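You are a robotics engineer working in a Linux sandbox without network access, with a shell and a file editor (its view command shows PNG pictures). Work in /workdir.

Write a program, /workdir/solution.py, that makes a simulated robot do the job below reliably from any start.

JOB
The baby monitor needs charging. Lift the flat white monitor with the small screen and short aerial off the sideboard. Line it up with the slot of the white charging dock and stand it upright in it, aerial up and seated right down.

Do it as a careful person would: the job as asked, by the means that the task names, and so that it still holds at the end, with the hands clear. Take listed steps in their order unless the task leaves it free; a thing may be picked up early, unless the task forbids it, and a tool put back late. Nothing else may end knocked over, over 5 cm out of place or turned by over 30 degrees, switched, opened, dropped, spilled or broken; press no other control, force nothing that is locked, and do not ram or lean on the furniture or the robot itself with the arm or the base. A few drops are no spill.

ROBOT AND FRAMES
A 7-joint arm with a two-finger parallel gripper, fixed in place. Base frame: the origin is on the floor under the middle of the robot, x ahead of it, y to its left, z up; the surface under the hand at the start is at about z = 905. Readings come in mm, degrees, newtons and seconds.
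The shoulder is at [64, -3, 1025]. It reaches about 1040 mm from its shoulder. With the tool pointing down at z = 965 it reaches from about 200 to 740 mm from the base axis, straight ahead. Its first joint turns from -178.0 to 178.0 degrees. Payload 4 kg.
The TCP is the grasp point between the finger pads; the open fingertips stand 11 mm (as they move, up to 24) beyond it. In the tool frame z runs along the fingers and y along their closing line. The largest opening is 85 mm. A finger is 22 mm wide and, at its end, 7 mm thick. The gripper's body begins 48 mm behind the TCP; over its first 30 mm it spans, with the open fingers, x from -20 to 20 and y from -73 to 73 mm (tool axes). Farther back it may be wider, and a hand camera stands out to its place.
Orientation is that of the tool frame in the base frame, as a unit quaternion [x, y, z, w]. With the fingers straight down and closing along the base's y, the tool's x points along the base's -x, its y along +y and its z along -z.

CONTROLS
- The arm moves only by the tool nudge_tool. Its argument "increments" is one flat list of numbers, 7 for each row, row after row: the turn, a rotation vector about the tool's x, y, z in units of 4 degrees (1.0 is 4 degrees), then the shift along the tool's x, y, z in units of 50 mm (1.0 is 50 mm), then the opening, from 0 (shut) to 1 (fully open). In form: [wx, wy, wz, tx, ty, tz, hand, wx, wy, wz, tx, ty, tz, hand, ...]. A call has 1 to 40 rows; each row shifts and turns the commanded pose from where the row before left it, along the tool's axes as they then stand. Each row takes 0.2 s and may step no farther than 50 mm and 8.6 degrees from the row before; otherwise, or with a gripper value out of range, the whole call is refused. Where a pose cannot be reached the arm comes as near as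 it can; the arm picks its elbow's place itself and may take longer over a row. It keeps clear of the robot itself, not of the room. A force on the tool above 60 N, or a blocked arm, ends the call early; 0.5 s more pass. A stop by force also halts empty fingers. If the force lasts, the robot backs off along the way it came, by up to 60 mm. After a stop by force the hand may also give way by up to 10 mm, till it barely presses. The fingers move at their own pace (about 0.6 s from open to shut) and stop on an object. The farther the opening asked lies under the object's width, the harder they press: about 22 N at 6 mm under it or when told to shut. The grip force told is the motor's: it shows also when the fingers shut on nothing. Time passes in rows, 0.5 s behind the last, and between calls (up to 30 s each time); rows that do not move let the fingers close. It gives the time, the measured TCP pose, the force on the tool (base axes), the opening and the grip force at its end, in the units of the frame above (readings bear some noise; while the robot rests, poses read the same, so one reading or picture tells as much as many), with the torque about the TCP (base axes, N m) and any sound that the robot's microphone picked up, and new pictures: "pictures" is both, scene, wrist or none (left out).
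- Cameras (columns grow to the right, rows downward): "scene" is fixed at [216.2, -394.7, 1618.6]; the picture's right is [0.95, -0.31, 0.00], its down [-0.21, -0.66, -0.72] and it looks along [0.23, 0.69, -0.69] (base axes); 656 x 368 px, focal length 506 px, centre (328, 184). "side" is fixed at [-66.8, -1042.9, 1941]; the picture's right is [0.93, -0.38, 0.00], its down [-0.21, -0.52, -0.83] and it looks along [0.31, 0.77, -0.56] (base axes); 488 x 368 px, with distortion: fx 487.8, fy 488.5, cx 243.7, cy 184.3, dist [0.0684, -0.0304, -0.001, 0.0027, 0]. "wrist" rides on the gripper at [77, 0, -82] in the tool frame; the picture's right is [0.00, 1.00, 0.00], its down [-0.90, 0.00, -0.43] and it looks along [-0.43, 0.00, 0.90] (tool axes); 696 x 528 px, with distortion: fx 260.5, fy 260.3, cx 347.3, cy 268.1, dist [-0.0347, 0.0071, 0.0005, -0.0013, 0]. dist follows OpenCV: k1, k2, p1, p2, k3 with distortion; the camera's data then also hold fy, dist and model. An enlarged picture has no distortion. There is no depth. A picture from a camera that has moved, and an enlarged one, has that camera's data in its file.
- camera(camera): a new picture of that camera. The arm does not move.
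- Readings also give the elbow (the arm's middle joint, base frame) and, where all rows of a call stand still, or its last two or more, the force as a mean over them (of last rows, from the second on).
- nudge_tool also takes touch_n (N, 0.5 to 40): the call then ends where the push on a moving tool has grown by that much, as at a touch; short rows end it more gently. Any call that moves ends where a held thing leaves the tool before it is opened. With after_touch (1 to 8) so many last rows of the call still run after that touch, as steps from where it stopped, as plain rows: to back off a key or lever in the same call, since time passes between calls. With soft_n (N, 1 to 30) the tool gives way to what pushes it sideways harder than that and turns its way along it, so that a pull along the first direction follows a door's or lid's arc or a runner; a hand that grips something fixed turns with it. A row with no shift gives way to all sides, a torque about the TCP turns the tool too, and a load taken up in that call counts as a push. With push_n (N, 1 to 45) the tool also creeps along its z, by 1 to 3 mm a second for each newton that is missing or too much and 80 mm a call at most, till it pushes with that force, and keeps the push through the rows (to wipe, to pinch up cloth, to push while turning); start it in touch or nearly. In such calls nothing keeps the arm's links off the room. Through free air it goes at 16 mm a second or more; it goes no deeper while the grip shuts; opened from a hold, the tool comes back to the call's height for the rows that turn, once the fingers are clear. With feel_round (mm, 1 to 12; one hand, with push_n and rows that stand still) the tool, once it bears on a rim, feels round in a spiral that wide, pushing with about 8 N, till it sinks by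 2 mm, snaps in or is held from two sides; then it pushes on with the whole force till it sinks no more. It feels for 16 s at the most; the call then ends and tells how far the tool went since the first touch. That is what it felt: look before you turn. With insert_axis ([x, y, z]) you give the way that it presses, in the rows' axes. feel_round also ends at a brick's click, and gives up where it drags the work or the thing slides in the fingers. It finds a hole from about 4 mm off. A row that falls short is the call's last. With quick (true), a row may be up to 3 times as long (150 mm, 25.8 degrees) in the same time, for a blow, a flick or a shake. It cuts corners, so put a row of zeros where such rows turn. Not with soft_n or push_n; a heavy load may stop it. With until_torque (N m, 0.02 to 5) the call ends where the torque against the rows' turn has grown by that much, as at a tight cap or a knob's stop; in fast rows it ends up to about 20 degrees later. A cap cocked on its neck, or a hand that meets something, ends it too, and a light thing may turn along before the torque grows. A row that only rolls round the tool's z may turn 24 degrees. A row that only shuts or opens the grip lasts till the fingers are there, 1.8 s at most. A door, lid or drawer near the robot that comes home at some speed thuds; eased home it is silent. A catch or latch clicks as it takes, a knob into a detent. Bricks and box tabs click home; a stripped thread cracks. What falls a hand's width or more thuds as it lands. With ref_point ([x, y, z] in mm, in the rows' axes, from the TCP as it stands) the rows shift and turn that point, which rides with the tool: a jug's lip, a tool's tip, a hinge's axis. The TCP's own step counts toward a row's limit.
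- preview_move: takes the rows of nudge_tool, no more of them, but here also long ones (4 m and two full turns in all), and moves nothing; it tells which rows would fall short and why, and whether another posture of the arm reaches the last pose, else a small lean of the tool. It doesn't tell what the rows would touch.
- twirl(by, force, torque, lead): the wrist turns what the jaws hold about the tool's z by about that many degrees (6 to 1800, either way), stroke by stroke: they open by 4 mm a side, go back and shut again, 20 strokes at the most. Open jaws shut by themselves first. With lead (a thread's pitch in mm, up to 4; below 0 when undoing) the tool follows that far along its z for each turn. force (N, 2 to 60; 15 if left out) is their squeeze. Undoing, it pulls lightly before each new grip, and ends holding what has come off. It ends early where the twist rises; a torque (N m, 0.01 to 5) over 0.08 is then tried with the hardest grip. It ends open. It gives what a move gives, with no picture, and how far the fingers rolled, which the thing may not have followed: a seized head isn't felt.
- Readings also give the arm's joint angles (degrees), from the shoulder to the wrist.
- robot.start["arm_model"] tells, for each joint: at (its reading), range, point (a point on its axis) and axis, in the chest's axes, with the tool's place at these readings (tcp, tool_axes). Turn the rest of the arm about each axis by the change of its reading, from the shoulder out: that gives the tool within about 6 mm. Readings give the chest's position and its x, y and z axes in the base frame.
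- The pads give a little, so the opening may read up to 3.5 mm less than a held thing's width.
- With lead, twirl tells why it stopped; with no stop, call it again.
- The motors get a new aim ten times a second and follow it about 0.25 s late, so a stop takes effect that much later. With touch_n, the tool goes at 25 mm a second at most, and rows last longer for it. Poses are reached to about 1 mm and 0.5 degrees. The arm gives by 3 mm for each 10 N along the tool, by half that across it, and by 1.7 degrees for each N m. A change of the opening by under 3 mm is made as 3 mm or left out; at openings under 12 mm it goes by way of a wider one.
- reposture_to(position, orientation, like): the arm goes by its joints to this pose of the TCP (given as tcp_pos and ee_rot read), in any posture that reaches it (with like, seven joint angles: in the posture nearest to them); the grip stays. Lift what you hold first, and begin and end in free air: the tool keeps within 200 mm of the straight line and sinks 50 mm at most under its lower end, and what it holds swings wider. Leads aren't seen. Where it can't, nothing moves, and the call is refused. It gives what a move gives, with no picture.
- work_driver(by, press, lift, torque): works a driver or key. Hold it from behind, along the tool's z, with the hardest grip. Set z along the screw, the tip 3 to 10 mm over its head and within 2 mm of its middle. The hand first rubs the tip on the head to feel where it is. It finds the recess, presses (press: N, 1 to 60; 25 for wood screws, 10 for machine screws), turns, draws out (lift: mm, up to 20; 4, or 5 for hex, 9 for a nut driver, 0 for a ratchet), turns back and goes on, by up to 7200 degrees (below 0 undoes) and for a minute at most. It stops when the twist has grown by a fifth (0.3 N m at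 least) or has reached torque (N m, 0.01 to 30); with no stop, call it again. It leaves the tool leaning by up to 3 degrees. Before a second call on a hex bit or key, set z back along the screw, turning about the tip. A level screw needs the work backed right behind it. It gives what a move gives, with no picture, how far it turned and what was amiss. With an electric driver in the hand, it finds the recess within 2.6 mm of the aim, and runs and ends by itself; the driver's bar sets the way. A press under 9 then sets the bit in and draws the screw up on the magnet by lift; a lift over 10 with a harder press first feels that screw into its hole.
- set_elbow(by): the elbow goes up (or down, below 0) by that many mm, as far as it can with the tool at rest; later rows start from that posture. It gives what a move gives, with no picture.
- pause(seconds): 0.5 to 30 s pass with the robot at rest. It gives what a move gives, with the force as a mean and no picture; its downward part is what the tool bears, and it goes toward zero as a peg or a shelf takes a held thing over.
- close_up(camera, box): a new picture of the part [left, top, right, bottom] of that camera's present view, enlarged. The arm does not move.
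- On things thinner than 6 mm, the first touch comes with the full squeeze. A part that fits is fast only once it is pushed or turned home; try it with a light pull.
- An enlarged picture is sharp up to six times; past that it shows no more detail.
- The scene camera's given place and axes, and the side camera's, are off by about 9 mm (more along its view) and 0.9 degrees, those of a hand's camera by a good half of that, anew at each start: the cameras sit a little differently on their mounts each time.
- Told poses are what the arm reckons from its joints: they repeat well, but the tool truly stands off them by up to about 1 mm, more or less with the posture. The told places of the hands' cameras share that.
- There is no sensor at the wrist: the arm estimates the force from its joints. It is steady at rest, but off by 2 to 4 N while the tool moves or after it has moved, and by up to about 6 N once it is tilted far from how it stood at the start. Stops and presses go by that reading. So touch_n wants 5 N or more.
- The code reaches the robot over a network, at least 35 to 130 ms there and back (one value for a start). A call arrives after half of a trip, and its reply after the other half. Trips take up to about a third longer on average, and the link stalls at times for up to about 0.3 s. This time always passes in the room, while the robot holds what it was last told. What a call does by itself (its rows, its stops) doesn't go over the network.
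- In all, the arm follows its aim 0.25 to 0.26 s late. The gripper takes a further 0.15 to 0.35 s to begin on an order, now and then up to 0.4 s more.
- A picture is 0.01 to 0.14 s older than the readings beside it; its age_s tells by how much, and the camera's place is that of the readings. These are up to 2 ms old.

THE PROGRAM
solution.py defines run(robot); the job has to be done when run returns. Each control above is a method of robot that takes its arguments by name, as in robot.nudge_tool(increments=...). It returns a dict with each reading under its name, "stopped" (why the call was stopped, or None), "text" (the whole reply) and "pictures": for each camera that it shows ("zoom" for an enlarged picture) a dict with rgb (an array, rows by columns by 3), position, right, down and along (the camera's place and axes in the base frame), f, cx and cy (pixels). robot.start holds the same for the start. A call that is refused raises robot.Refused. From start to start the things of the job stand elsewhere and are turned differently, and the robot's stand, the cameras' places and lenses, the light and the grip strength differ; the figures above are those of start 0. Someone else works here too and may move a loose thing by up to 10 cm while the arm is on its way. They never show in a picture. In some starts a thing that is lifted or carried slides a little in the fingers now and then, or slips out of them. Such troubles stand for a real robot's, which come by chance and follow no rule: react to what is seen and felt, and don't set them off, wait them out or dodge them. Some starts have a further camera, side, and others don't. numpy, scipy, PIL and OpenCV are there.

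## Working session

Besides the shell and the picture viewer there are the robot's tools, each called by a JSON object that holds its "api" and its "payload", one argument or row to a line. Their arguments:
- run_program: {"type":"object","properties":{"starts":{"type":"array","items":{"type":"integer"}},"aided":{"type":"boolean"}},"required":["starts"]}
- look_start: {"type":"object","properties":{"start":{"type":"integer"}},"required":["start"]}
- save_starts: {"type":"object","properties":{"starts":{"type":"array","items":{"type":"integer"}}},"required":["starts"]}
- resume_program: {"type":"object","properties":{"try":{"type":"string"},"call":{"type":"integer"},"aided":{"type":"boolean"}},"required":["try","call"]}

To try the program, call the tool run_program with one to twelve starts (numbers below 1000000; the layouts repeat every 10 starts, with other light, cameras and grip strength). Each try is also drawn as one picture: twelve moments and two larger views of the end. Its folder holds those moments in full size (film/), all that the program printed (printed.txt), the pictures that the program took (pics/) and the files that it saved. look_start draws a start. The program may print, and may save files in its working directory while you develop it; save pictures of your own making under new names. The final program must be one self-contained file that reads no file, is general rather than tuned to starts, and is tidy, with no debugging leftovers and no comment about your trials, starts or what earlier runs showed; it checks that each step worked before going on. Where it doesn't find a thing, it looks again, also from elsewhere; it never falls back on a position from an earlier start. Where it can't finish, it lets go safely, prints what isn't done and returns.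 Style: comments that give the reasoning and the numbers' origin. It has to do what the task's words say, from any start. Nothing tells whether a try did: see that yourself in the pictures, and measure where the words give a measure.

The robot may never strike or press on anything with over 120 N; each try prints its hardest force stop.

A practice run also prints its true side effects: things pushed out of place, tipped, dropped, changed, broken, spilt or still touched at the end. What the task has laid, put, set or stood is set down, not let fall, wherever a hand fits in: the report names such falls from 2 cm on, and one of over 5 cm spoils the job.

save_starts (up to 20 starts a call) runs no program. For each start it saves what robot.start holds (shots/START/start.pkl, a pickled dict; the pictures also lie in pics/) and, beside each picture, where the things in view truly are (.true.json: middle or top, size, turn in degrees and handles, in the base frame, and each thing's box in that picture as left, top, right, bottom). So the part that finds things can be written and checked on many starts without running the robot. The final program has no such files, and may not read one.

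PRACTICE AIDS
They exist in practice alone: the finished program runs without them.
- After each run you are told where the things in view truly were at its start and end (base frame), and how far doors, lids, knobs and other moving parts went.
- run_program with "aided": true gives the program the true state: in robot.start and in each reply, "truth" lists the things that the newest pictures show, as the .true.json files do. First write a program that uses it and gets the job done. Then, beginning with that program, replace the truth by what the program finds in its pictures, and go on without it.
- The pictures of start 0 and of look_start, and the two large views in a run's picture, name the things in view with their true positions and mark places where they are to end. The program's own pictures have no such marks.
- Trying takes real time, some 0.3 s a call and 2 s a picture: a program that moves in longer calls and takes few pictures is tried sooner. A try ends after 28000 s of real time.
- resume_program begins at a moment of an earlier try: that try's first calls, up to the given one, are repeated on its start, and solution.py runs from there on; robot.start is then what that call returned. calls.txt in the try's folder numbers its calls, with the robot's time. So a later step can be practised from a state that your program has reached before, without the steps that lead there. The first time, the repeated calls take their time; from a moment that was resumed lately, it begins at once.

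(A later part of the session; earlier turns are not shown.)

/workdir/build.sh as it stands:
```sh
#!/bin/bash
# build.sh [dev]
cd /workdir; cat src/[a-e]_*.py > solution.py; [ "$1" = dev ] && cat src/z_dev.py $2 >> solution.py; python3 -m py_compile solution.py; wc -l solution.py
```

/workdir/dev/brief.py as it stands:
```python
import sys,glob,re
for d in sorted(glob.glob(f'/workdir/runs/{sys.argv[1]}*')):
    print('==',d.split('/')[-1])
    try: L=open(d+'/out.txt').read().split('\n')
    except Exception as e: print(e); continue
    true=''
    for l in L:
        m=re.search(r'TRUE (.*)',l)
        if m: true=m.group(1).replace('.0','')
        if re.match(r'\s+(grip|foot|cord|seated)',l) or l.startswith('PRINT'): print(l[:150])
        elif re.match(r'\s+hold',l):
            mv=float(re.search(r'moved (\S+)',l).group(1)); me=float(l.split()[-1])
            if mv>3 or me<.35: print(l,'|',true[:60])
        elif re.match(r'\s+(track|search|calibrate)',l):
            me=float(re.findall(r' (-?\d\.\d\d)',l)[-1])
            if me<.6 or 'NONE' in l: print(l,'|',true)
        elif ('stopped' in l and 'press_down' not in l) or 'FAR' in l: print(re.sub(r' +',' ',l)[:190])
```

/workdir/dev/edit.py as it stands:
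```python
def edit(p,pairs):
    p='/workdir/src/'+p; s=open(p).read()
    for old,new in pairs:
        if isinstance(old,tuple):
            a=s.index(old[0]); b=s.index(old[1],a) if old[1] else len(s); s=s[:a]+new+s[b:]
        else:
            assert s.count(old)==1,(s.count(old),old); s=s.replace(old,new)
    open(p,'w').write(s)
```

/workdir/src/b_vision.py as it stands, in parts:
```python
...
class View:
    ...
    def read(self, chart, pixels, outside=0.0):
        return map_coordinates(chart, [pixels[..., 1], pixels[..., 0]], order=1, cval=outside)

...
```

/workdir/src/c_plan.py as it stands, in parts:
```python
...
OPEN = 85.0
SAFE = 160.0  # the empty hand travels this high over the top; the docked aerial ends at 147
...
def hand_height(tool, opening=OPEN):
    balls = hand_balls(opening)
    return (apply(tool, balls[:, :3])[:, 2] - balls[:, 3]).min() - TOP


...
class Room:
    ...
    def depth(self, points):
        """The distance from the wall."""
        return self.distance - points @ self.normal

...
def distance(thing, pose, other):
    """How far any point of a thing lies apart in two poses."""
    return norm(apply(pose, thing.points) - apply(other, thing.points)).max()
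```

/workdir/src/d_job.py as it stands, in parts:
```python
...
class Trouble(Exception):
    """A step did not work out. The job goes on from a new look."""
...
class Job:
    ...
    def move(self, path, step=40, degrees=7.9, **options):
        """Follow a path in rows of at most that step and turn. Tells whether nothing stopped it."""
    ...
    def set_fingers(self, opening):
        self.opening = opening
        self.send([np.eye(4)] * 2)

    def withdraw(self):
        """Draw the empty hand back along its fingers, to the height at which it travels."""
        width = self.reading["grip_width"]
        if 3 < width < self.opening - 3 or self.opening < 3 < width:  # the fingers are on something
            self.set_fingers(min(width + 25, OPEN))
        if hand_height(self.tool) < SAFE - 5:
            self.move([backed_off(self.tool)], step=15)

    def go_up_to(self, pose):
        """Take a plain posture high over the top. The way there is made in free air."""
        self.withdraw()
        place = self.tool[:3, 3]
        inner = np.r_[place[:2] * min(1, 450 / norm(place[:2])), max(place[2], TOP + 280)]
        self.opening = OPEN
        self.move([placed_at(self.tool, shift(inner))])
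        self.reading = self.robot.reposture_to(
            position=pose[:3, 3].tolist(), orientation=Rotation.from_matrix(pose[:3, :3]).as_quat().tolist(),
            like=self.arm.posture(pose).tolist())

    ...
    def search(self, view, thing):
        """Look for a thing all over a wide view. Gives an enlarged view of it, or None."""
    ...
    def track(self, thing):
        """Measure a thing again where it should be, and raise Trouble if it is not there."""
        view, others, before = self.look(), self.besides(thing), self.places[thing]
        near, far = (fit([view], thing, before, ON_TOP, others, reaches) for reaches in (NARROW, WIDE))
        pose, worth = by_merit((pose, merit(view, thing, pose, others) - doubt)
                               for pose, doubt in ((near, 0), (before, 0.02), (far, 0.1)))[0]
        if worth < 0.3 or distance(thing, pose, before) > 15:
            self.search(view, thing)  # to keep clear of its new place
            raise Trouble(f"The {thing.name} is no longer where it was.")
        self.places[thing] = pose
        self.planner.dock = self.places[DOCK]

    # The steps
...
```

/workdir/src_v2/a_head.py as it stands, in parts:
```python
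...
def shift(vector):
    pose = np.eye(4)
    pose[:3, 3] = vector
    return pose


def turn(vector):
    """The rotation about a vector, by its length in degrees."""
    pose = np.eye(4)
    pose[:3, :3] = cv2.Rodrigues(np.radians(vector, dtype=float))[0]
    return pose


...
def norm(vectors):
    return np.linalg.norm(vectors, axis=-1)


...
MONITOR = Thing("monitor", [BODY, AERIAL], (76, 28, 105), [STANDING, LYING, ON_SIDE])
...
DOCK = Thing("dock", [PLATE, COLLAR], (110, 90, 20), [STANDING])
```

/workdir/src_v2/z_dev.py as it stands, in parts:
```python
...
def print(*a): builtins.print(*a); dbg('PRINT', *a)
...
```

{"api": "run_program", "payload": {
  "starts": [46,50,51,52,55,57],
  "aided": true
}}

```text
start 46: the program ran to its end; ended at 143 s after 88 calls; force stops 0; side effects: none; picture: runs/019_start46/film.png
truly, at the start (base frame, mm): baby monitor middle [680.0, -265.0, 972.0], turned 127.0 degrees; baby monitor dock top [589.0, 152.0, 917.0], turned 98.0 degrees; baby monitor dock middle [589.0, 152.0, 920.0], turned 98.0 degrees; monitor dock cord middle [628.0, 202.0, 950.0]
truly, at the end (base frame, mm): baby monitor middle [589.0, 153.0, 984.0], turned -82.0 degrees; baby monitor dock top [589.0, 152.0, 917.0], turned 98.0 degrees; baby monitor dock middle [589.0, 152.0, 920.0], turned 98.0 degrees; monitor dock cord middle [628.0, 202.0, 950.0]; monitor dock plug middle [742.0, 219.0, 1045.0], turned -45.0 degrees; monitor dock socket switch middle [780.0, 195.0, 1065.0], turned to 20.0 degrees (shut 0.0, open 20.0)
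truly, parts that move: monitor dock socket switch turns from 0 (shut) to 20 (open) degrees: 20 at the start, 20 to 20 on the way, 20 at the end; sideboard drawer slides from 0 (shut) to 260 (open) mm: 0 at the start, 0 to 0 on the way, 0 at the end; radio volume knob turns from 0 (shut) to 270 (open) degrees: 0 at the start, 0 to 0 on the way, 0 at the end; radio tuning knob turns from 0 (shut) to 270 (open) degrees: 0 at the start, 0 to 0 on the way, 0 at the end
SCENARIO side
test drop
The monitor has slid in the fingers; allowing for it.
The monitor has slid in the fingers; allowing for it.
The monitor stands in its dock, seated right down.

start 50: the program ran to its end; ended at 322 s after 220 calls; force stops 0; side effects: none; picture: runs/019_start50/film.png
truly, at the start (base frame, mm): baby monitor middle [576.0, 15.0, 972.0], turned -51.0 degrees; baby monitor dock top [535.0, 162.0, 917.0], turned -73.0 degrees
truly, at the end (base frame, mm): baby monitor middle [535.0, 163.0, 984.0], turned -73.0 degrees; baby monitor dock top [535.0, 162.0, 917.0], turned -73.0 degrees; baby monitor dock middle [535.0, 162.0, 920.0], turned -73.0 degrees; monitor dock cord middle [684.0, 175.0, 934.0]; monitor dock plug middle [742.0, 219.0, 1045.0], turned -45.0 degrees; monitor dock socket switch middle [780.0, 195.0, 1065.0], turned to 20.0 degrees (shut 0.0, open 20.0)
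truly, parts that move: monitor dock socket switch turns from 0 (shut) to 20 (open) degrees: 20 at the start, 20 to 20 on the way, 20 at the end; sideboard drawer slides from 0 (shut) to 260 (open) mm: 0 at the start, 0 to 0 on the way, 0 at the end
The monitor has slid in the fingers; allowing for it.
The monitor slipped out of the fingers.
SCENARIO side
test drop
The monitor has slid in the fingers; allowing for it.
As it is now held, the monitor cannot be brought to its place.
The monitor has slid in the fingers; allowing for it.
As it is now held, the monitor cannot be brought to its place.
The dock is no longer where it was.
The monitor has slid too far in the fingers.
The monitor has slid in the fingers; allowing for it.
The monitor has slid in the fingers; allowing for it.
The monitor stands in its dock, seated right down.

start 51: the program ran to its end; ended at 162 s after 80 calls; force stops 0; side effects: baby monitor tipped; baby monitor on the floor; picture: runs/019_start51/film.png
truly, at the start (base frame, mm): baby monitor middle [659.0, -134.0, 972.0], turned -61.0 degrees; baby monitor dock top [571.0, 127.0, 917.0], turned 38.0 degrees; baby monitor dock middle [571.0, 127.0, 920.0], turned 38.0 degrees; monitor dock cord middle [662.0, 183.0, 948.0]; monitor dock plug middle [778.0, 184.0, 1045.0], turned -45.0 degrees; monitor dock socket switch middle [815.0, 159.0, 1065.0], turned to 20.0 degrees (shut 0.0, open 20.0)
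truly, at the end (base frame, mm): baby monitor middle [-314.0, -400.0, 14.0], turned -37.0 degrees; baby monitor dock top [571.0, 127.0, 917.0], turned 38.0 degrees
truly, parts that move: monitor dock socket switch turns from 0 (shut) to 20 (open) degrees: 20 at the start, 20 to 20 on the way, 20 at the end; sideboard drawer slides from 0 (shut) to 260 (open) mm: 0 at the start, 0 to 0 on the way, 0 at the end
SCENARIO side
test drop
The monitor is not in its dock: the monitor is not to be seen on the sideboard

start 52: the program ran to its end; ended at 234 s after 153 calls; force stops 0; side effects: none; picture: runs/019_start52/film.png
truly, at the start (base frame, mm): baby monitor middle [532.0, -10.0, 972.0], turned 12.0 degrees; baby monitor dock top [605.0, 138.0, 917.0], turned 56.0 degrees
truly, at the end (base frame, mm): baby monitor middle [608.0, 140.0, 984.0], turned -125.0 degrees; baby monitor dock top [605.0, 138.0, 917.0], turned 56.0 degrees; monitor dock plug middle [742.0, 219.0, 1045.0], turned -45.0 degrees; monitor dock cord middle [662.0, 213.0, 932.0]; baby monitor dock middle [605.0, 138.0, 920.0], turned 56.0 degrees; monitor dock socket switch middle [780.0, 195.0, 1065.0], turned to 20.0 degrees (shut 0.0, open 20.0)
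truly, parts that move: monitor dock socket switch turns from 0 (shut) to 20 (open) degrees: 20 at the start, 20 to 20 on the way, 20 at the end; sideboard drawer slides from 0 (shut) to 260 (open) mm: 0 at the start, 0 to 0 on the way, 0 at the end
The monitor has slid too far in the fingers.
The monitor has slid too far in the fingers.
The monitor has slid in the fingers; allowing for it.
SCENARIO side
test drop
The monitor has slid in the fingers; allowing for it.
The monitor has slid too far in the fingers.
The monitor has slid in the fingers; allowing for it.
The monitor has slid in the fingers; allowing for it.
The monitor stands in its dock, seated right down.

start 55: the program ran to its end; ended at 264 s after 187 calls; force stops 0; side effects: none; picture: runs/019_start55/film.png
truly, at the start (base frame, mm): baby monitor middle [540.0, -15.0, 972.0], turned -81.0 degrees; baby monitor dock top [535.0, 162.0, 917.0], turned 40.0 degrees; baby monitor dock middle [535.0, 162.0, 920.0], turned 40.0 degrees; monitor dock cord middle [625.0, 218.0, 949.0]; monitor dock plug middle [742.0, 219.0, 1045.0], turned -45.0 degrees; monitor dock socket switch middle [780.0, 195.0, 1065.0], turned to 20.0 degrees (shut 0.0, open 20.0)
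truly, at the end (base frame, mm): baby monitor middle [536.0, 161.0, 984.0], turned 40.0 degrees; baby monitor dock top [535.0, 162.0, 917.0], turned 40.0 degrees; baby monitor dock middle [535.0, 162.0, 920.0], turned 40.0 degrees; monitor dock cord middle [625.0, 218.0, 949.0]; monitor dock plug middle [742.0, 219.0, 1045.0], turned -45.0 degrees; monitor dock socket switch middle [780.0, 195.0, 1065.0], turned to 20.0 degrees (shut 0.0, open 20.0)
truly, parts that move: monitor dock socket switch turns from 0 (shut) to 20 (open) degrees: 20 at the start, 20 to 20 on the way, 20 at the end; sideboard drawer slides from 0 (shut) to 260 (open) mm: 0 at the start, 0 to 0 on the way, 0 at the end
SCENARIO side
test drop
The monitor did not go right down; lifting it to try again.
The monitor did not go right down; lifting it to try again.
The monitor did not go right down; lifting it to try again.
The monitor did not go right down; lifting it to try again.
The monitor does not go into the slot.
The monitor stands in its dock, seated right down.

start 57: the program ran to its end; ended at 195 s after 132 calls; force stops 0; side effects: none; picture: runs/019_start57/film.png
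truly, at the start (base frame, mm): baby monitor middle [581.0, -42.0, 972.0], turned -6.0 degrees; baby monitor dock top [623.0, 116.0, 917.0], turned 73.0 degrees; baby monitor dock middle [623.0, 116.0, 920.0], turned 73.0 degrees; monitor dock cord middle [675.0, 175.0, 941.0]; monitor dock plug middle [778.0, 184.0, 1045.0], turned -45.0 degrees
truly, at the end (base frame, mm): baby monitor middle [624.0, 116.0, 984.0], turned 73.0 degrees; baby monitor dock top [623.0, 116.0, 917.0], turned 73.0 degrees; baby monitor dock middle [623.0, 116.0, 920.0], turned 73.0 degrees; monitor dock cord middle [675.0, 175.0, 941.0]; monitor dock plug middle [778.0, 184.0, 1045.0], turned -45.0 degrees; monitor dock socket switch middle [815.0, 159.0, 1065.0], turned to 20.0 degrees (shut 0.0, open 20.0)
truly, parts that move: monitor dock socket switch turns from 0 (shut) to 20 (open) degrees: 20 at the start, 20 to 20 on the way, 20 at the end; sideboard drawer slides from 0 (shut) to 260 (open) mm: 0 at the start, 0 to 0 on the way, 0 at the end
SCENARIO side
test drop
The dock is no longer where it was.
The monitor stands in its dock, seated right down.
```

```bash
cd /workdir && python3 dev/brief.py 019_start5 | cut -c1-165; sed -n '/SCENARIO/,$p' runs/019_start51/out.txt | cut -c1-190 | head -12
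```

```text
== 019_start50
      cord None
      grip 28 [-3.  0. 77.] [ 0.  0. -1.] [-1.  0. -0.]
      hold [ -2.7  -0.3 102.1] [ 0.  0. -1.] foot 10.0 moved 25.1 merit 0.68 | m [576, 16, 983] yaw -51 tilt 0 foot 10 d [535, 162, 920] -7
PRINT The monitor has slid in the fingers; allowing for it.
 24 carry/move_held t=33.6 n=6 p=[593.5 43.3 136.6] F=[-0.3, 0.3, 1.3] w=0.0 q=[-19 40 -51 62 30 90 88] stopped in row 6: the held thing left the tool; the commande 
PRINT The monitor slipped out of the fingers.
      seated False [144.5  18.3   0. ] yaw 17.1 tilt 0.0
      cord None
      grip 28 [-3.  0. 77.] [-0.  0. -1.] [ 1. -0. -0.]
PRINT SCENARIO side
PRINT test drop
 46 seated/withdraw t=68.1 n=17 p=[626. -32.3 117.7] F=[0.0, 0.9, 2.6] w=84.8 q=[-31 73 -57 22 -2 118 -77] FAR 
      seated False [92.9 30.7 38. ] yaw -90.0 tilt 90.0
      cord None
      grip 28 [-17.   0.  72.] [ 0.9  0.  -0.5] [-0.5  0.  -0.9]
      hold [-18.7  -0.4  72.1] [ 0.9 -0.  -0.4] foot 31.5 moved 6.4 merit 0.80 | m [612, 19, 978] yaw -165 tilt 90 foot 35 d [535, 162, 920] 
PRINT The monitor has slid in the fingers; allowing for it.
PRINT As it is now held, the monitor cannot be brought to its place.
      foot 1.6
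      search monitor [591.7  83.6  40.6] yaw 85.6 tilt 90.6 NONE 0.86 | m [611, 21, 943] yaw 108 tilt 90 foot 0 d [535, 162, 920] -73
      seated False [89.6 30.6 38. ] yaw 90.0 tilt 90.0
      cord None
      grip 28 [-17.   0.  72.] [ 0.9  0.  -0.5] [-0.5  0.  -0.9]
      hold [-19.   -0.7  71.5] [ 0.9 -0.  -0.4] foot 32.0 moved 6.5 merit 0.76 | m [612, 22, 979] yaw -21 tilt 90 foot 35 d [535, 162, 920] -
PRINT The monitor has slid in the fingers; allowing for it.
PRINT As it is now held, the monitor cannot be brought to its place.
      foot 1.3
      seated False [85.2 31.3 38. ] yaw 90.0 tilt 90.0
      cord None
      grip 28 [-17.   0.  72.] [ 0.9  0.  -0.5] [ 0.5 -0.   0.9]
      search dock [535.6 161.5   0. ] yaw -72.9 tilt 0.0 NONE 0.51 | m [535, 162, 1023] yaw 107 tilt 0 foot 50 d [535, 162, 920] -73
      track FAILED dock 0.51 | m [535, 162, 1023] yaw 107 tilt 0 foot 50 d [535, 162, 920] -73
PRINT The dock is no longer where it was.
      foot -0.3
      seated False [-131.2  -85.2    0. ] yaw -179.8 tilt 0.0
      cord None
      track monitor [414.5 260.2   0. ] yaw 109.1 tilt 0.0  0.58 | m [416, 262, 972] yaw 107 tilt 0 foot 0 d [535, 162, 920] -73
      grip 28 [-4.  0. 79.] [ 0.3  0.  -1. ] [-1.   0.  -0.3]
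      hold [ -3.8  -0.3 107.6] [ 0.3 -0.  -1. ] foot 6.1 moved 99 merit 0.65 | m [415, 260, 980] yaw 109 tilt 1 foot 8 d [535, 162, 920] -7
PRINT The monitor has slid too far in the fingers.
      foot -1.6
      seated False [-129.1  -85.3    0. ] yaw -178.0 tilt 0.0
      cord None
      grip 28 [-3.  0. 77.] [ 0.  0. -1.] [-1.  0. -0.]
      hold [-2.4  0.4 73. ] [-0.  0. -1.] foot 38.9 moved 4.6 merit 0.54 | m [414, 261, 1009] yaw 110 tilt 0 foot 36 d [535, 162, 920] 
      hold [-1.1  0.  83.7] [-0.  0. -1.] foot 24.2 moved 10.7 merit 0.58 | m [416, 260, 997] yaw 130 tilt 4 foot 22 d [535, 162, 920] -
PRINT The monitor has slid in the fingers; allowing for it.
      hold [-5.8 -0.5 83.8] [ 0.1  0.  -1. ] foot 32.0 moved 8.7 merit 0.59 | m [416, 260, 1008] yaw 130 tilt 4 foot 32 d [535, 162, 920] 
PRINT The monitor has slid in the fingers; allowing for it.
      foot 10.1
      seated True [-1.  -0.3 12. ] yaw 0.5 tilt 0.0
PRINT The monitor stands in its dock, seated right down.
== 019_start51
      cord None
      grip 28 [-4.  0. 79.] [ 0.3  0.  -1. ] [-1.   0.  -0.3]
PRINT SCENARIO side
PRINT test drop
      search monitor [629.1  25.3  35.2] yaw 37.9 tilt 0.4 NONE 0.64 | m [-314, -400, 14] yaw -37 tilt 90 foot -905 d [571, 127, 920] 38
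      search monitor [629.1  25.3  35.2] yaw 37.9 tilt 0.4 NONE 0.62 | m [-314, -400, 14] yaw -37 tilt 90 foot -905 d [571, 127, 920] 38
      search monitor [629.1  25.3  35.2] yaw 37.9 tilt 0.4 NONE 0.46 | m [-314, -400, 14] yaw -37 tilt 90 foot -905 d [571, 127, 920] 38
      search monitor [629.1  25.3  35.2] yaw 37.9 tilt 0.4 NONE 0.51 | m [-314, -400, 14] yaw -37 tilt 90 foot -905 d [571, 127, 920] 38
      search monitor [629.1  25.3  35.2] yaw 37.9 tilt 0.4 NONE 0.83 | m [-314, -400, 14] yaw -37 tilt 90 foot -905 d [571, 127, 920] 38
      search monitor [629.1  25.3  35.2] yaw 37.9 tilt 0.4 NONE 0.94 | m [-314, -400, 14] yaw -37 tilt 90 foot -905 d [571, 127, 920] 38
      search monitor [629.1  25.3  35.2] yaw 37.9 tilt 0.4 NONE 0.77 | m [-314, -400, 14] yaw -37 tilt 90 foot -905 d [571, 127, 920] 38
      search monitor [629.1  25.3  35.2] yaw 37.9 tilt 0.4 NONE 0.39 | m [-314, -400, 14] yaw -37 tilt 90 foot -905 d [571, 127, 920] 38
PRINT The monitor is not in its dock: the monitor is not to be seen on the sideboard
== 019_start52
      cord None
      grip 28 [-3.  0. 77.] [ 0.  0. -1.] [-1.  0. -0.]
      hold [  8.1  -0.7 105. ] [ 0. -0. -1.] foot 7.3 moved 99 merit 0.87 | m [520, -12, 981] yaw 13 tilt 0 foot 8 d [605, 138, 920] 56
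PRINT The monitor has slid too far in the fingers.
      foot -1.1
      seated False [-171.1  -11.1    0. ] yaw -42.9 tilt 0.0
      cord None
      grip 28 [-3.  0. 77.] [-0.  0. -1.] [ 1. -0. -0.]
      hold [ -3.2   0.8 112.9] [-0. -0. -1.] foot -0.2 moved 99 merit 0.85 | m [520, -13, 973] yaw 13 tilt 0 foot 0 d [605, 138, 920] 56
PRINT The monitor has slid too far in the fingers.
      seated False [-172.7  -13.7    0. ] yaw -42.7 tilt 0.0
      cord None
      grip 28 [-4.  0. 79.] [ 0.3  0.  -1. ] [-1.   0.  -0.3]
      hold [-5.7 -0.4 97.9] [ 0.3  0.  -1. ] foot 16.5 moved 19.0 merit 0.76 | m [521, -12, 990] yaw 14 tilt 0 foot 17 d [605, 138, 920] 56
PRINT The monitor has slid in the fingers; allowing for it.
PRINT SCENARIO side
PRINT test drop
 70 seated/withdraw t=110.1 n=35 p=[ 304.7 -409. 227.6] F=[1.3, 0.1, -0.9] w=84.8 q=[-100 73 -87 40 1 118 -94] FAR 
      seated False [-67.9 -50.4  38. ] yaw -90.0 tilt 90.0
      cord None
      grip 28 [17.  0. 72.] [-0.9  0.  -0.5] [-0.5  0.   0.9]
      hold [19.6 -0.8 75.2] [-0.8 -0.  -0.5] foot 30.9 moved 5.4 merit 0.86 | m [593, -5, 992] yaw 72 tilt 76 foot 34 d [605, 138, 920] 56
PRINT The monitor has slid in the fingers; allowing for it.
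      hold [69.3 -1.8 59.5] [-0.9 -0.  -0.4] foot -0.7 moved 99 merit 0.89 | m [588, -16, 946] yaw 72 tilt 88 foot 0 d [605, 138, 920] 56
PRINT The monitor has slid too far in the fingers.
      seated False [-69.5 -50.9  38. ] yaw -90.0 tilt 90.0
      cord None
      grip 28 [17.  0. 72.] [-0.9  0.  -0.5] [ 0.5 -0.  -0.9]
      hold [17.6  1.4 72.1] [-0.9  0.  -0.5] foot 33.6 moved 3.6 merit 0.76 | m [590, -11, 979] yaw -45 tilt 90 foot 35 d [605, 138, 920] 
      hold [16.3  1.3 72.9] [-0.9 -0.  -0.5] foot 35.0 moved 3.2 merit 0.77 | m [582, 5, 1011] yaw -16 tilt 48 foot 32 d [605, 138, 920] 5
      hold [14.1  1.5 72.6] [-0.8  0.  -0.5] foot 36.0 moved 6.0 merit 0.71 | m [585, 8, 1013] yaw -35 tilt 40 foot 32 d [605, 138, 920] 5
PRINT The monitor has slid in the fingers; allowing for it.
      hold [16.9  1.1 73.4] [-0.9  0.  -0.5] foot 33.2 moved 4.8 merit 0.68 | m [607, 11, 1014] yaw -73 tilt 23 foot 32 d [605, 138, 920] 
      hold [ 8.   1.1 70.7] [-0.8  0.  -0.6] foot 43.9 moved 19.0 merit 0.72 | m [616, 9, 1014] yaw -92 tilt 12 foot 35 d [605, 138, 920] 5
PRINT The monitor has slid in the fingers; allowing for it.
      foot 20.6
      foot 19.7
      seated True [ 4.1 -1.1 12. ] yaw 179.2 tilt 0.0
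PRINT The monitor stands in its dock, seated right down.
== 019_start55
      cord None
      grip 28 [-3.  0. 77.] [ 0.  0. -1.] [-1.  0. -0.]
PRINT SCENARIO side
PRINT test drop
      search monitor [633.8  78.   35.2] yaw 39.8 tilt 0.4 NONE 0.97 | m [534, -5, 943] yaw -142 tilt 90 foot 0 d [535, 162, 920] 40
      seated False [ -40.4 -128.8   38. ] yaw -90.0 tilt 90.0
      cord None
      grip 28 [17.  0. 72.] [-0.9  0.  -0.5] [-0.5  0.   0.9]
      track dock [535.9 159.7   0. ] yaw 40.3 tilt 0.0  0.38 | m [535, 161, 1024] yaw -140 tilt 0 foot 51 d [535, 162, 920] 40
      foot 28.9
      foot 28.9
PRINT The monitor did not go right down; lifting it to try again.
      track dock [537.8 157.9   0. ] yaw 40.2 tilt 0.0  0.36 | m [537, 158, 1023] yaw -140 tilt 0 foot 50 d [535, 162, 920] 40
      foot 29.3
      foot 29.2
PRINT The monitor did not go right down; lifting it to try again.
      track dock [540.2 154.8   0. ] yaw 40.0 tilt 0.0  0.36 | m [540, 156, 1023] yaw -140 tilt 0 foot 51 d [535, 162, 920] 40
      foot 29.0
      foot 29.3
PRINT The monitor did not go right down; lifting it to try again.
      track dock [542.7 151.6   0. ] yaw 40.2 tilt 0.0  0.37 | m [542, 153, 1023] yaw -140 tilt 0 foot 50 d [535, 162, 920] 40
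      foot 29.4
      foot 28.9
PRINT The monitor did not go right down; lifting it to try again.
PRINT The monitor does not go into the slot.
      foot -0.3
      seated False [ -24.2 -115.4    0. ] yaw 179.8 tilt 0.0
      cord None
      grip 28 [-3.  0. 77.] [-0.  0. -1.] [ 1. -0. -0.]
      foot 11.9
      seated True [ 0.4 -0.4 12. ] yaw 0.1 tilt 0.0
PRINT The monitor stands in its dock, seated right down.
== 019_start57
      cord None
      grip 28 [-3.  0. 77.] [ 0.  0. -1.] [-1.  0. -0.]
PRINT SCENARIO side
PRINT test drop
      seated False [-133.3  -56.6   38. ] yaw -90.0 tilt 90.0
      cord None
      grip 28 [17.  0. 72.] [-0.9  0.  -0.5] [-0.5  0.   0.9]
      search dock [622.  116.1   0. ] yaw 73.4 tilt 0.0 NONE 0.46 | m [623, 116, 1022] yaw -107 tilt 0 foot 49 d [623, 116, 920] 73
      track FAILED dock 0.46 | m [623, 116, 1022] yaw -107 tilt 0 foot 49 d [623, 116, 920] 73
PRINT The dock is no longer where it was.
      foot -0.5
      seated False [  9.7 153.6   0. ] yaw 179.6 tilt 0.0
      cord None
      grip 28 [-3.  0. 77.] [-0.  0. -1.] [ 1. -0. -0.]
      foot 10.4
      seated True [ 1.1 -0.9 12. ] yaw -0.3 tilt 0.0
PRINT The monitor stands in its dock, seated right down.
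PRINT SCENARIO side
 52 move_held                          t=73.5 n=18 p=[573.9 -17.6  73.9] F=[-0.6, 3.2, 5.6] w=28.1 q=[ -11   40   35  127 -104   91  -23]   
 53                                    t=76.2 n=6 p=[574.  -17.7  74. ] F=[-0.8, 2.7, 6.5] w=85.3 q=[ -10   40   35  127 -104   91  -23]   
PRINT test drop
 54 seated/withdraw                    t=84.4 n=38 p=[ 150.8 -348.2  228.4] F=[0.0, 3.1, 6.3] w=85.3 q=[-123   43  -33   75  -35  115  -56]   
 55 seated/locate/view_closely/travel  t=88.8 n=18 p=[631.    5.3 219.2] F=[0.6, 1.1, 4.0] w=85.3 q=[ -21   36  -34   48    7   92 -156]   
 56 seated/locate/view_closely         camera TRUE m [-314.0, -400.0, 14.0] yaw -37.0 tilt 90 foot -905.0 d [571.0, 127.0, 920.0] 38.0
      search monitor [629.1  25.3  35.2] yaw 37.9 tilt 0.4 NONE 0.64
 57 seated/locate/view_closely/travel  t=94.9 n=14 p=[585.7  41.5 211.3] F=[0.3, 0.9, 1.9] w=85.3 q=[-27  26 -53  72  26  77 -83]   
 58 seated/locate/view_closely         camera TRUE m [-314.0, -400.0, 14.0] yaw -37.0 tilt 90 foot -905.0 d [571.0, 127.0, 920.0] 38.0
      search monitor [629.1  25.3  35.2] yaw 37.9 tilt 0.4 NONE 0.62
 59 seated/locate/view_closely/travel  t=101.3 n=14 p=[612.7  16.7 217.3] F=[-1.8, -0.3, 1.0] w=85.3 q=[-18  46 -66  41  44 110   8]   
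```

```bash
cd /workdir && python3 - <<'E'
exec(open('dev/edit.py').read())
edit('d_job.py',[
(('    def withdraw','    def go_up_to'),'''    def withdraw(self):
        """Draw the empty hand back by the fingers' length, then up to the height at which it travels."""
        width = self.reading["grip_width"]
        if 3 < width < self.opening - 3 or self.opening < 3 < width:  # the fingers are on something
            self.set_fingers(min(width + 25, OPEN))
        missing = SAFE - hand_height(self.tool)
        if missing > 5:
            back = self.tool @ shift(-min(missing, 75) * Z)
            self.move([back, shift((SAFE - hand_height(back)) * Z) @ back], step=15)

'''),
("""        if worth < 0.3 or distance(thing, pose, before) > 15:
            self.search(view, thing)  # to keep clear of its new place
            raise Trouble(f"The {thing.name} is no longer where it was.")
        self.places[thing] = pose
        self.planner.dock = self.places[DOCK]
""","""        plain = worth > 0.45  # else the hand hides too much of it to improve on the last measurement
        if worth < 0.15 or (plain and distance(thing, pose, before) > 15):
            self.search(view, thing)  # to keep clear of its new place
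            raise Trouble(f"The {thing.name} is no longer where it was.")
        if plain:
            self.places[thing] = pose
            self.planner.dock = self.places[DOCK]
"""),
])
E
cat > dev/x_moved.py <<'E'
_transfer = Job.transfer; _done = []
def _tr(self):
    rng = np.random.default_rng(int(self.robot.start['pictures']['wrist']['rgb'].sum()) + len(_done))
    if len(_done) < 2:
        th = (MONITOR, DOCK)[len(_done)]; _done.append(1)
        for _ in range(100):
            d = rng.uniform(20, 100) * turn(rng.uniform(0, 360) * Z)[:3, 0]; p = self.places[th]
            new = shift(p[:3, 3] + d) @ turn(rng.uniform(-30, 30) * Z) @ shift(-p[:3, 3]) @ p
            other = self.places[DOCK if th is MONITOR else MONITOR]
            if norm((new - other)[:2, 3]) > 125 and 110 < self.planner.room.depth(new[:3, 3]) < 380 and norm(new[:2, 3]) < 780: break
        print('SCENARIO stale', th.name, d)
        self.places[th] = new; self.planner.dock = self.places[DOCK]
    return _transfer(self)
Job.transfer = _tr
E
./build.sh dev dev/x_moved.py
```

```text
1351 solution.py
```

{"api": "run_program", "payload": {
  "starts": [60,61,62,63,64,65,66,67,68,69],
  "aided": true
}}

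```text
start 60: the program ran to its end; ended at 114 s after 80 calls; force stops 0; side effects: none; picture: runs/020_start60/film.png
truly, at the start (base frame, mm): baby monitor middle [576.0, 15.0, 972.0], turned -51.0 degrees; baby monitor dock top [535.0, 162.0, 917.0], turned -73.0 degrees; baby monitor dock middle [535.0, 162.0, 920.0], turned -73.0 degrees
truly, at the end (base frame, mm): baby monitor middle [535.0, 163.0, 984.0], turned -73.0 degrees; baby monitor dock top [535.0, 162.0, 917.0], turned -73.0 degrees; baby monitor dock middle [535.0, 162.0, 920.0], turned -73.0 degrees; monitor dock cord middle [684.0, 175.0, 934.0]; monitor dock plug middle [742.0, 219.0, 1045.0], turned -45.0 degrees; monitor dock socket switch middle [780.0, 195.0, 1065.0], turned to 20.0 degrees (shut 0.0, open 20.0)
truly, parts that move: monitor dock socket switch turns from 0 (shut) to 20 (open) degrees: 20 at the start, 20 to 20 on the way, 20 at the end; sideboard drawer slides from 0 (shut) to 260 (open) mm: 0 at the start, 0 to 0 on the way, 0 at the end
SCENARIO stale monitor [  2.2 -56.6   0. ]
The monitor is no longer where it was.
SCENARIO stale dock [-55.2 -48.    0. ]
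The dock is no longer where it was.
The monitor stands in its dock, seated right down.

start 61: the program ran to its end; ended at 131 s after 92 calls; force stops 0; side effects: none; picture: runs/020_start61/film.png
truly, at the start (base frame, mm): baby monitor middle [659.0, -134.0, 972.0], turned -61.0 degrees; baby monitor dock top [571.0, 127.0, 917.0], turned 38.0 degrees; baby monitor dock middle [571.0, 127.0, 920.0], turned 38.0 degrees
truly, at the end (base frame, mm): baby monitor middle [571.0, 127.0, 984.0], turned 38.0 degrees; baby monitor dock top [571.0, 127.0, 917.0], turned 38.0 degrees; baby monitor dock middle [571.0, 127.0, 920.0], turned 38.0 degrees; monitor dock cord middle [662.0, 183.0, 948.0]; monitor dock plug middle [778.0, 184.0, 1045.0], turned -45.0 degrees; monitor dock socket switch middle [815.0, 159.0, 1065.0], turned to 20.0 degrees (shut 0.0, open 20.0)
truly, parts that move: monitor dock socket switch turns from 0 (shut) to 20 (open) degrees: 20 at the start, 20 to 20 on the way, 20 at the end; sideboard drawer slides from 0 (shut) to 260 (open) mm: 0 at the start, 0 to 0 on the way, 0 at the end
SCENARIO stale monitor [-17.1 -69.9   0. ]
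The monitor is no longer where it was.
SCENARIO stale dock [-74.9  60.    0. ]
The dock is no longer where it was.
The monitor stands in its dock, seated right down.

start 62: the program ran to its end; ended at 116 s after 82 calls; force stops 0; side effects: none; picture: runs/020_start62/film.png
truly, at the start (base frame, mm): baby monitor middle [532.0, -10.0, 972.0], turned 12.0 degrees; baby monitor dock top [605.0, 138.0, 917.0], turned 56.0 degrees
truly, at the end (base frame, mm): baby monitor middle [605.0, 139.0, 984.0], turned 55.0 degrees; baby monitor dock top [605.0, 138.0, 917.0], turned 56.0 degrees; monitor dock plug middle [742.0, 219.0, 1045.0], turned -45.0 degrees; monitor dock cord middle [662.0, 213.0, 932.0]; baby monitor dock middle [605.0, 138.0, 920.0], turned 56.0 degrees; monitor dock socket switch middle [780.0, 195.0, 1065.0], turned to 20.0 degrees (shut 0.0, open 20.0)
truly, parts that move: monitor dock socket switch turns from 0 (shut) to 20 (open) degrees: 20 at the start, 20 to 20 on the way, 20 at the end; sideboard drawer slides from 0 (shut) to 260 (open) mm: 0 at the start, 0 to 0 on the way, 0 at the end
SCENARIO stale monitor [-41.6  84.8   0. ]
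The monitor is no longer where it was.
SCENARIO stale dock [ 11.1 -22.6   0. ]
The dock is no longer where it was.
The monitor stands in its dock, seated right down.

start 63: the program ran to its end; ended at 111 s after 79 calls; force stops 0; side effects: none; picture: runs/020_start63/film.png
truly, at the start (base frame, mm): baby monitor middle [525.0, 4.0, 972.0], turned -168.0 degrees; baby monitor dock top [642.0, 232.0, 917.0], turned 39.0 degrees; baby monitor dock middle [642.0, 232.0, 920.0], turned 39.0 degrees; monitor dock cord middle [673.0, 285.0, 954.0]; monitor dock plug middle [742.0, 219.0, 1045.0], turned -45.0 degrees; monitor dock socket switch middle [780.0, 195.0, 1065.0], turned to 20.0 degrees (shut 0.0, open 20.0)
truly, at the end (base frame, mm): baby monitor middle [644.0, 231.0, 984.0], turned 39.0 degrees; baby monitor dock top [642.0, 232.0, 917.0], turned 39.0 degrees; monitor dock plug middle [742.0, 219.0, 1045.0], turned -45.0 degrees; monitor dock socket switch middle [780.0, 195.0, 1065.0], turned to 20.0 degrees (shut 0.0, open 20.0); monitor dock cord middle [673.0, 285.0, 954.0]; baby monitor dock middle [642.0, 232.0, 920.0], turned 39.0 degrees
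truly, parts that move: monitor dock socket switch turns from 0 (shut) to 20 (open) degrees: 20 at the start, 20 to 20 on the way, 20 at the end; sideboard drawer slides from 0 (shut) to 260 (open) mm: 0 at the start, 0 to 0 on the way, 0 at the end
SCENARIO stale monitor [86.6 26.5  0. ]
The monitor is no longer where it was.
SCENARIO stale dock [-43.7 -14.9   0. ]
The monitor has slid too far in the fingers.
The monitor stands in its dock, seated right down.

start 64: the program ran to its end; ended at 135 s after 89 calls; force stops 0; side effects: none; picture: runs/020_start64/film.png
truly, at the start (base frame, mm): baby monitor middle [547.0, -58.0, 972.0], turned 34.0 degrees; baby monitor dock top [798.0, 49.0, 917.0], turned 120.0 degrees
truly, at the end (base frame, mm): baby monitor middle [798.0, 51.0, 984.0], turned -60.0 degrees; baby monitor dock top [798.0, 49.0, 917.0], turned 120.0 degrees; monitor dock socket switch middle [815.0, 159.0, 1065.0], turned to 20.0 degrees (shut 0.0, open 20.0); monitor dock plug middle [778.0, 184.0, 1045.0], turned -45.0 degrees; monitor dock cord middle [759.0, 128.0, 932.0]; baby monitor dock middle [798.0, 49.0, 920.0], turned 120.0 degrees
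truly, parts that move: monitor dock socket switch turns from 0 (shut) to 20 (open) degrees: 20 at the start, 20 to 20 on the way, 20 at the end; sideboard drawer slides from 0 (shut) to 260 (open) mm: 0 at the start, 0 to 0 on the way, 0 at the end
SCENARIO stale monitor [-63.4  55.4   0. ]
The monitor is no longer where it was.
SCENARIO stale dock [-42.8 -23.3   0. ]
The dock is no longer where it was.
The monitor stands in its dock, seated right down.

start 65: the program ran to its end; ended at 130 s after 94 calls; force stops 0; side effects: none; picture: runs/020_start65/film.png
truly, at the start (base frame, mm): baby monitor middle [540.0, -15.0, 972.0], turned -81.0 degrees; baby monitor dock top [535.0, 162.0, 917.0], turned 40.0 degrees; baby monitor dock middle [535.0, 162.0, 920.0], turned 40.0 degrees; monitor dock cord middle [625.0, 218.0, 949.0]
truly, at the end (base frame, mm): baby monitor middle [535.0, 161.0, 984.0], turned 39.0 degrees; baby monitor dock top [535.0, 162.0, 917.0], turned 40.0 degrees; baby monitor dock middle [535.0, 162.0, 920.0], turned 40.0 degrees; monitor dock cord middle [625.0, 218.0, 949.0]; monitor dock plug middle [742.0, 219.0, 1045.0], turned -45.0 degrees; monitor dock socket switch middle [780.0, 195.0, 1065.0], turned to 20.0 degrees (shut 0.0, open 20.0)
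truly, parts that move: monitor dock socket switch turns from 0 (shut) to 20 (open) degrees: 20 at the start, 20 to 20 on the way, 20 at the end; sideboard drawer slides from 0 (shut) to 260 (open) mm: 0 at the start, 0 to 0 on the way, 0 at the end
SCENARIO stale monitor [ 64.9 -13.9   0. ]
The monitor is no longer where it was.
SCENARIO stale dock [-63.2  48.5   0. ]
The monitor has slid in the fingers; allowing for it.
The dock is no longer where it was.
The monitor stands in its dock, seated right down.

start 66: the program ran to its end; ended at 124 s after 84 calls; force stops 0; side effects: none; picture: runs/020_start66/film.png
truly, at the start (base frame, mm): baby monitor middle [680.0, -265.0, 972.0], turned 127.0 degrees; baby monitor dock top [589.0, 152.0, 917.0], turned 98.0 degrees; baby monitor dock middle [589.0, 152.0, 920.0], turned 98.0 degrees
truly, at the end (base frame, mm): baby monitor middle [589.0, 153.0, 984.0], turned 98.0 degrees; baby monitor dock top [589.0, 152.0, 917.0], turned 98.0 degrees; monitor dock cord middle [628.0, 202.0, 950.0]; baby monitor dock middle [589.0, 152.0, 920.0], turned 98.0 degrees; monitor dock plug middle [742.0, 219.0, 1045.0], turned -45.0 degrees; monitor dock socket switch middle [780.0, 195.0, 1065.0], turned to 20.0 degrees (shut 0.0, open 20.0)
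truly, parts that move: monitor dock socket switch turns from 0 (shut) to 20 (open) degrees: 20 at the start, 20 to 20 on the way, 20 at the end; sideboard drawer slides from 0 (shut) to 260 (open) mm: 0 at the start, 0 to 0 on the way, 0 at the end; radio volume knob turns from 0 (shut) to 270 (open) degrees: 0 at the start, 0 to 0 on the way, 0 at the end; radio tuning knob turns from 0 (shut) to 270 (open) degrees: 0 at the start, 0 to 0 on the way, 0 at the end
SCENARIO stale monitor [52.4  4.5  0. ]
The monitor is no longer where it was.
SCENARIO stale dock [  1.6 -39.4   0. ]
The dock is no longer where it was.
The monitor stands in its dock, seated right down.

start 67: the program ran to its end; ended at 130 s after 91 calls; force stops 0; side effects: none; picture: runs/020_start67/film.png
truly, at the start (base frame, mm): baby monitor middle [581.0, -42.0, 972.0], turned -6.0 degrees; baby monitor dock top [623.0, 116.0, 917.0], turned 73.0 degrees; baby monitor dock middle [623.0, 116.0, 920.0], turned 73.0 degrees; monitor dock cord middle [675.0, 175.0, 941.0]
truly, at the end (base frame, mm): baby monitor middle [623.0, 116.0, 984.0], turned 73.0 degrees; baby monitor dock top [623.0, 116.0, 917.0], turned 73.0 degrees; baby monitor dock middle [623.0, 116.0, 920.0], turned 73.0 degrees; monitor dock cord middle [675.0, 175.0, 941.0]; monitor dock plug middle [778.0, 184.0, 1045.0], turned -45.0 degrees; monitor dock socket switch middle [815.0, 159.0, 1065.0], turned to 20.0 degrees (shut 0.0, open 20.0)
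truly, parts that move: sideboard drawer slides from 0 (shut) to 260 (open) mm: 0 at the start, 0 to 0 on the way, 0 at the end; monitor dock socket switch turns from 0 (shut) to 20 (open) degrees: 20 at the start, 20 to 20 on the way, 20 at the end
SCENARIO stale monitor [42.  19.5  0. ]
The monitor is no longer where it was.
SCENARIO stale dock [-52.7 -10.1   0. ]
The dock is no longer where it was.
The monitor stands in its dock, seated right down.

start 68: the program ran to its end; ended at 173 s after 114 calls; force stops 0; side effects: none; picture: runs/020_start68/film.png
truly, at the start (base frame, mm): baby monitor middle [701.0, -180.0, 972.0], turned -153.0 degrees; baby monitor dock top [538.0, 163.0, 917.0], turned 173.0 degrees; baby monitor dock middle [538.0, 163.0, 920.0], turned 173.0 degrees
truly, at the end (base frame, mm): baby monitor middle [539.0, 163.0, 985.0], turned -7.0 degrees; baby monitor dock top [538.0, 163.0, 917.0], turned 173.0 degrees; monitor dock cord middle [633.0, 160.0, 960.0]; baby monitor dock middle [538.0, 163.0, 920.0], turned 173.0 degrees; monitor dock plug middle [742.0, 219.0, 1045.0], turned -45.0 degrees; monitor dock socket switch middle [780.0, 195.0, 1065.0], turned to 20.0 degrees (shut 0.0, open 20.0)
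truly, parts that move: monitor dock socket switch turns from 0 (shut) to 20 (open) degrees: 20 at the start, 20 to 20 on the way, 20 at the end; radio volume knob turns from 0 (shut) to 270 (open) degrees: 0 at the start, 0 to 0 on the way, 0 at the end; radio tuning knob turns from 0 (shut) to 270 (open) degrees: 0 at the start, 0 to 0 on the way, 0 at the end
SCENARIO stale monitor [-11.6 -18.7   0. ]
The monitor is no longer where it was.
SCENARIO stale dock [-15.1  27.7   0. ]
The monitor has slid in the fingers; allowing for it.
The monitor has slid in the fingers; allowing for it.
The monitor has slid in the fingers; allowing for it.
The monitor has slid in the fingers; allowing for it.
The monitor stands in its dock, seated right down.

start 69: the program ran to its end; ended at 165 s after 111 calls; force stops 0; side effects: none; picture: runs/020_start69/film.png
truly, at the start (base frame, mm): baby monitor middle [470.0, 324.0, 972.0], turned -42.0 degrees; baby monitor dock top [309.0, 523.0, 917.0], turned 145.0 degrees; baby monitor dock middle [309.0, 523.0, 920.0], turned 145.0 degrees; monitor dock cord middle [309.0, 585.0, 950.0]; monitor dock plug middle [370.0, 679.0, 1045.0], turned 0.0 degrees; monitor dock socket switch middle [414.0, 689.0, 1065.0], turned to 20.0 degrees (shut 0.0, open 20.0)
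truly, at the end (base frame, mm): baby monitor middle [308.0, 522.0, 984.0], turned 141.0 degrees; baby monitor dock top [305.0, 524.0, 917.0], turned 142.0 degrees; baby monitor dock middle [305.0, 524.0, 920.0], turned 142.0 degrees; monitor dock cord middle [305.0, 586.0, 951.0]; monitor dock plug middle [370.0, 679.0, 1045.0], turned 0.0 degrees; monitor dock socket switch middle [414.0, 689.0, 1065.0], turned to 20.0 degrees (shut 0.0, open 20.0)
truly, parts that move: monitor dock socket switch turns from 0 (shut) to 20 (open) degrees: 20 at the start, 20 to 20 on the way, 20 at the end; sideboard drawer slides from 0 (shut) to 260 (open) mm: 0 at the start, 0 to 0 on the way, 0 at the end
The cord lies across the slot; moving it aside.
The cord lies across the slot; moving it aside.
SCENARIO stale monitor [-57.8  52.3   0. ]
The monitor is no longer where it was.
SCENARIO stale dock [65.4 54.1  0. ]
The monitor has slid too far in the fingers.
The monitor stands in its dock, seated right down.
```

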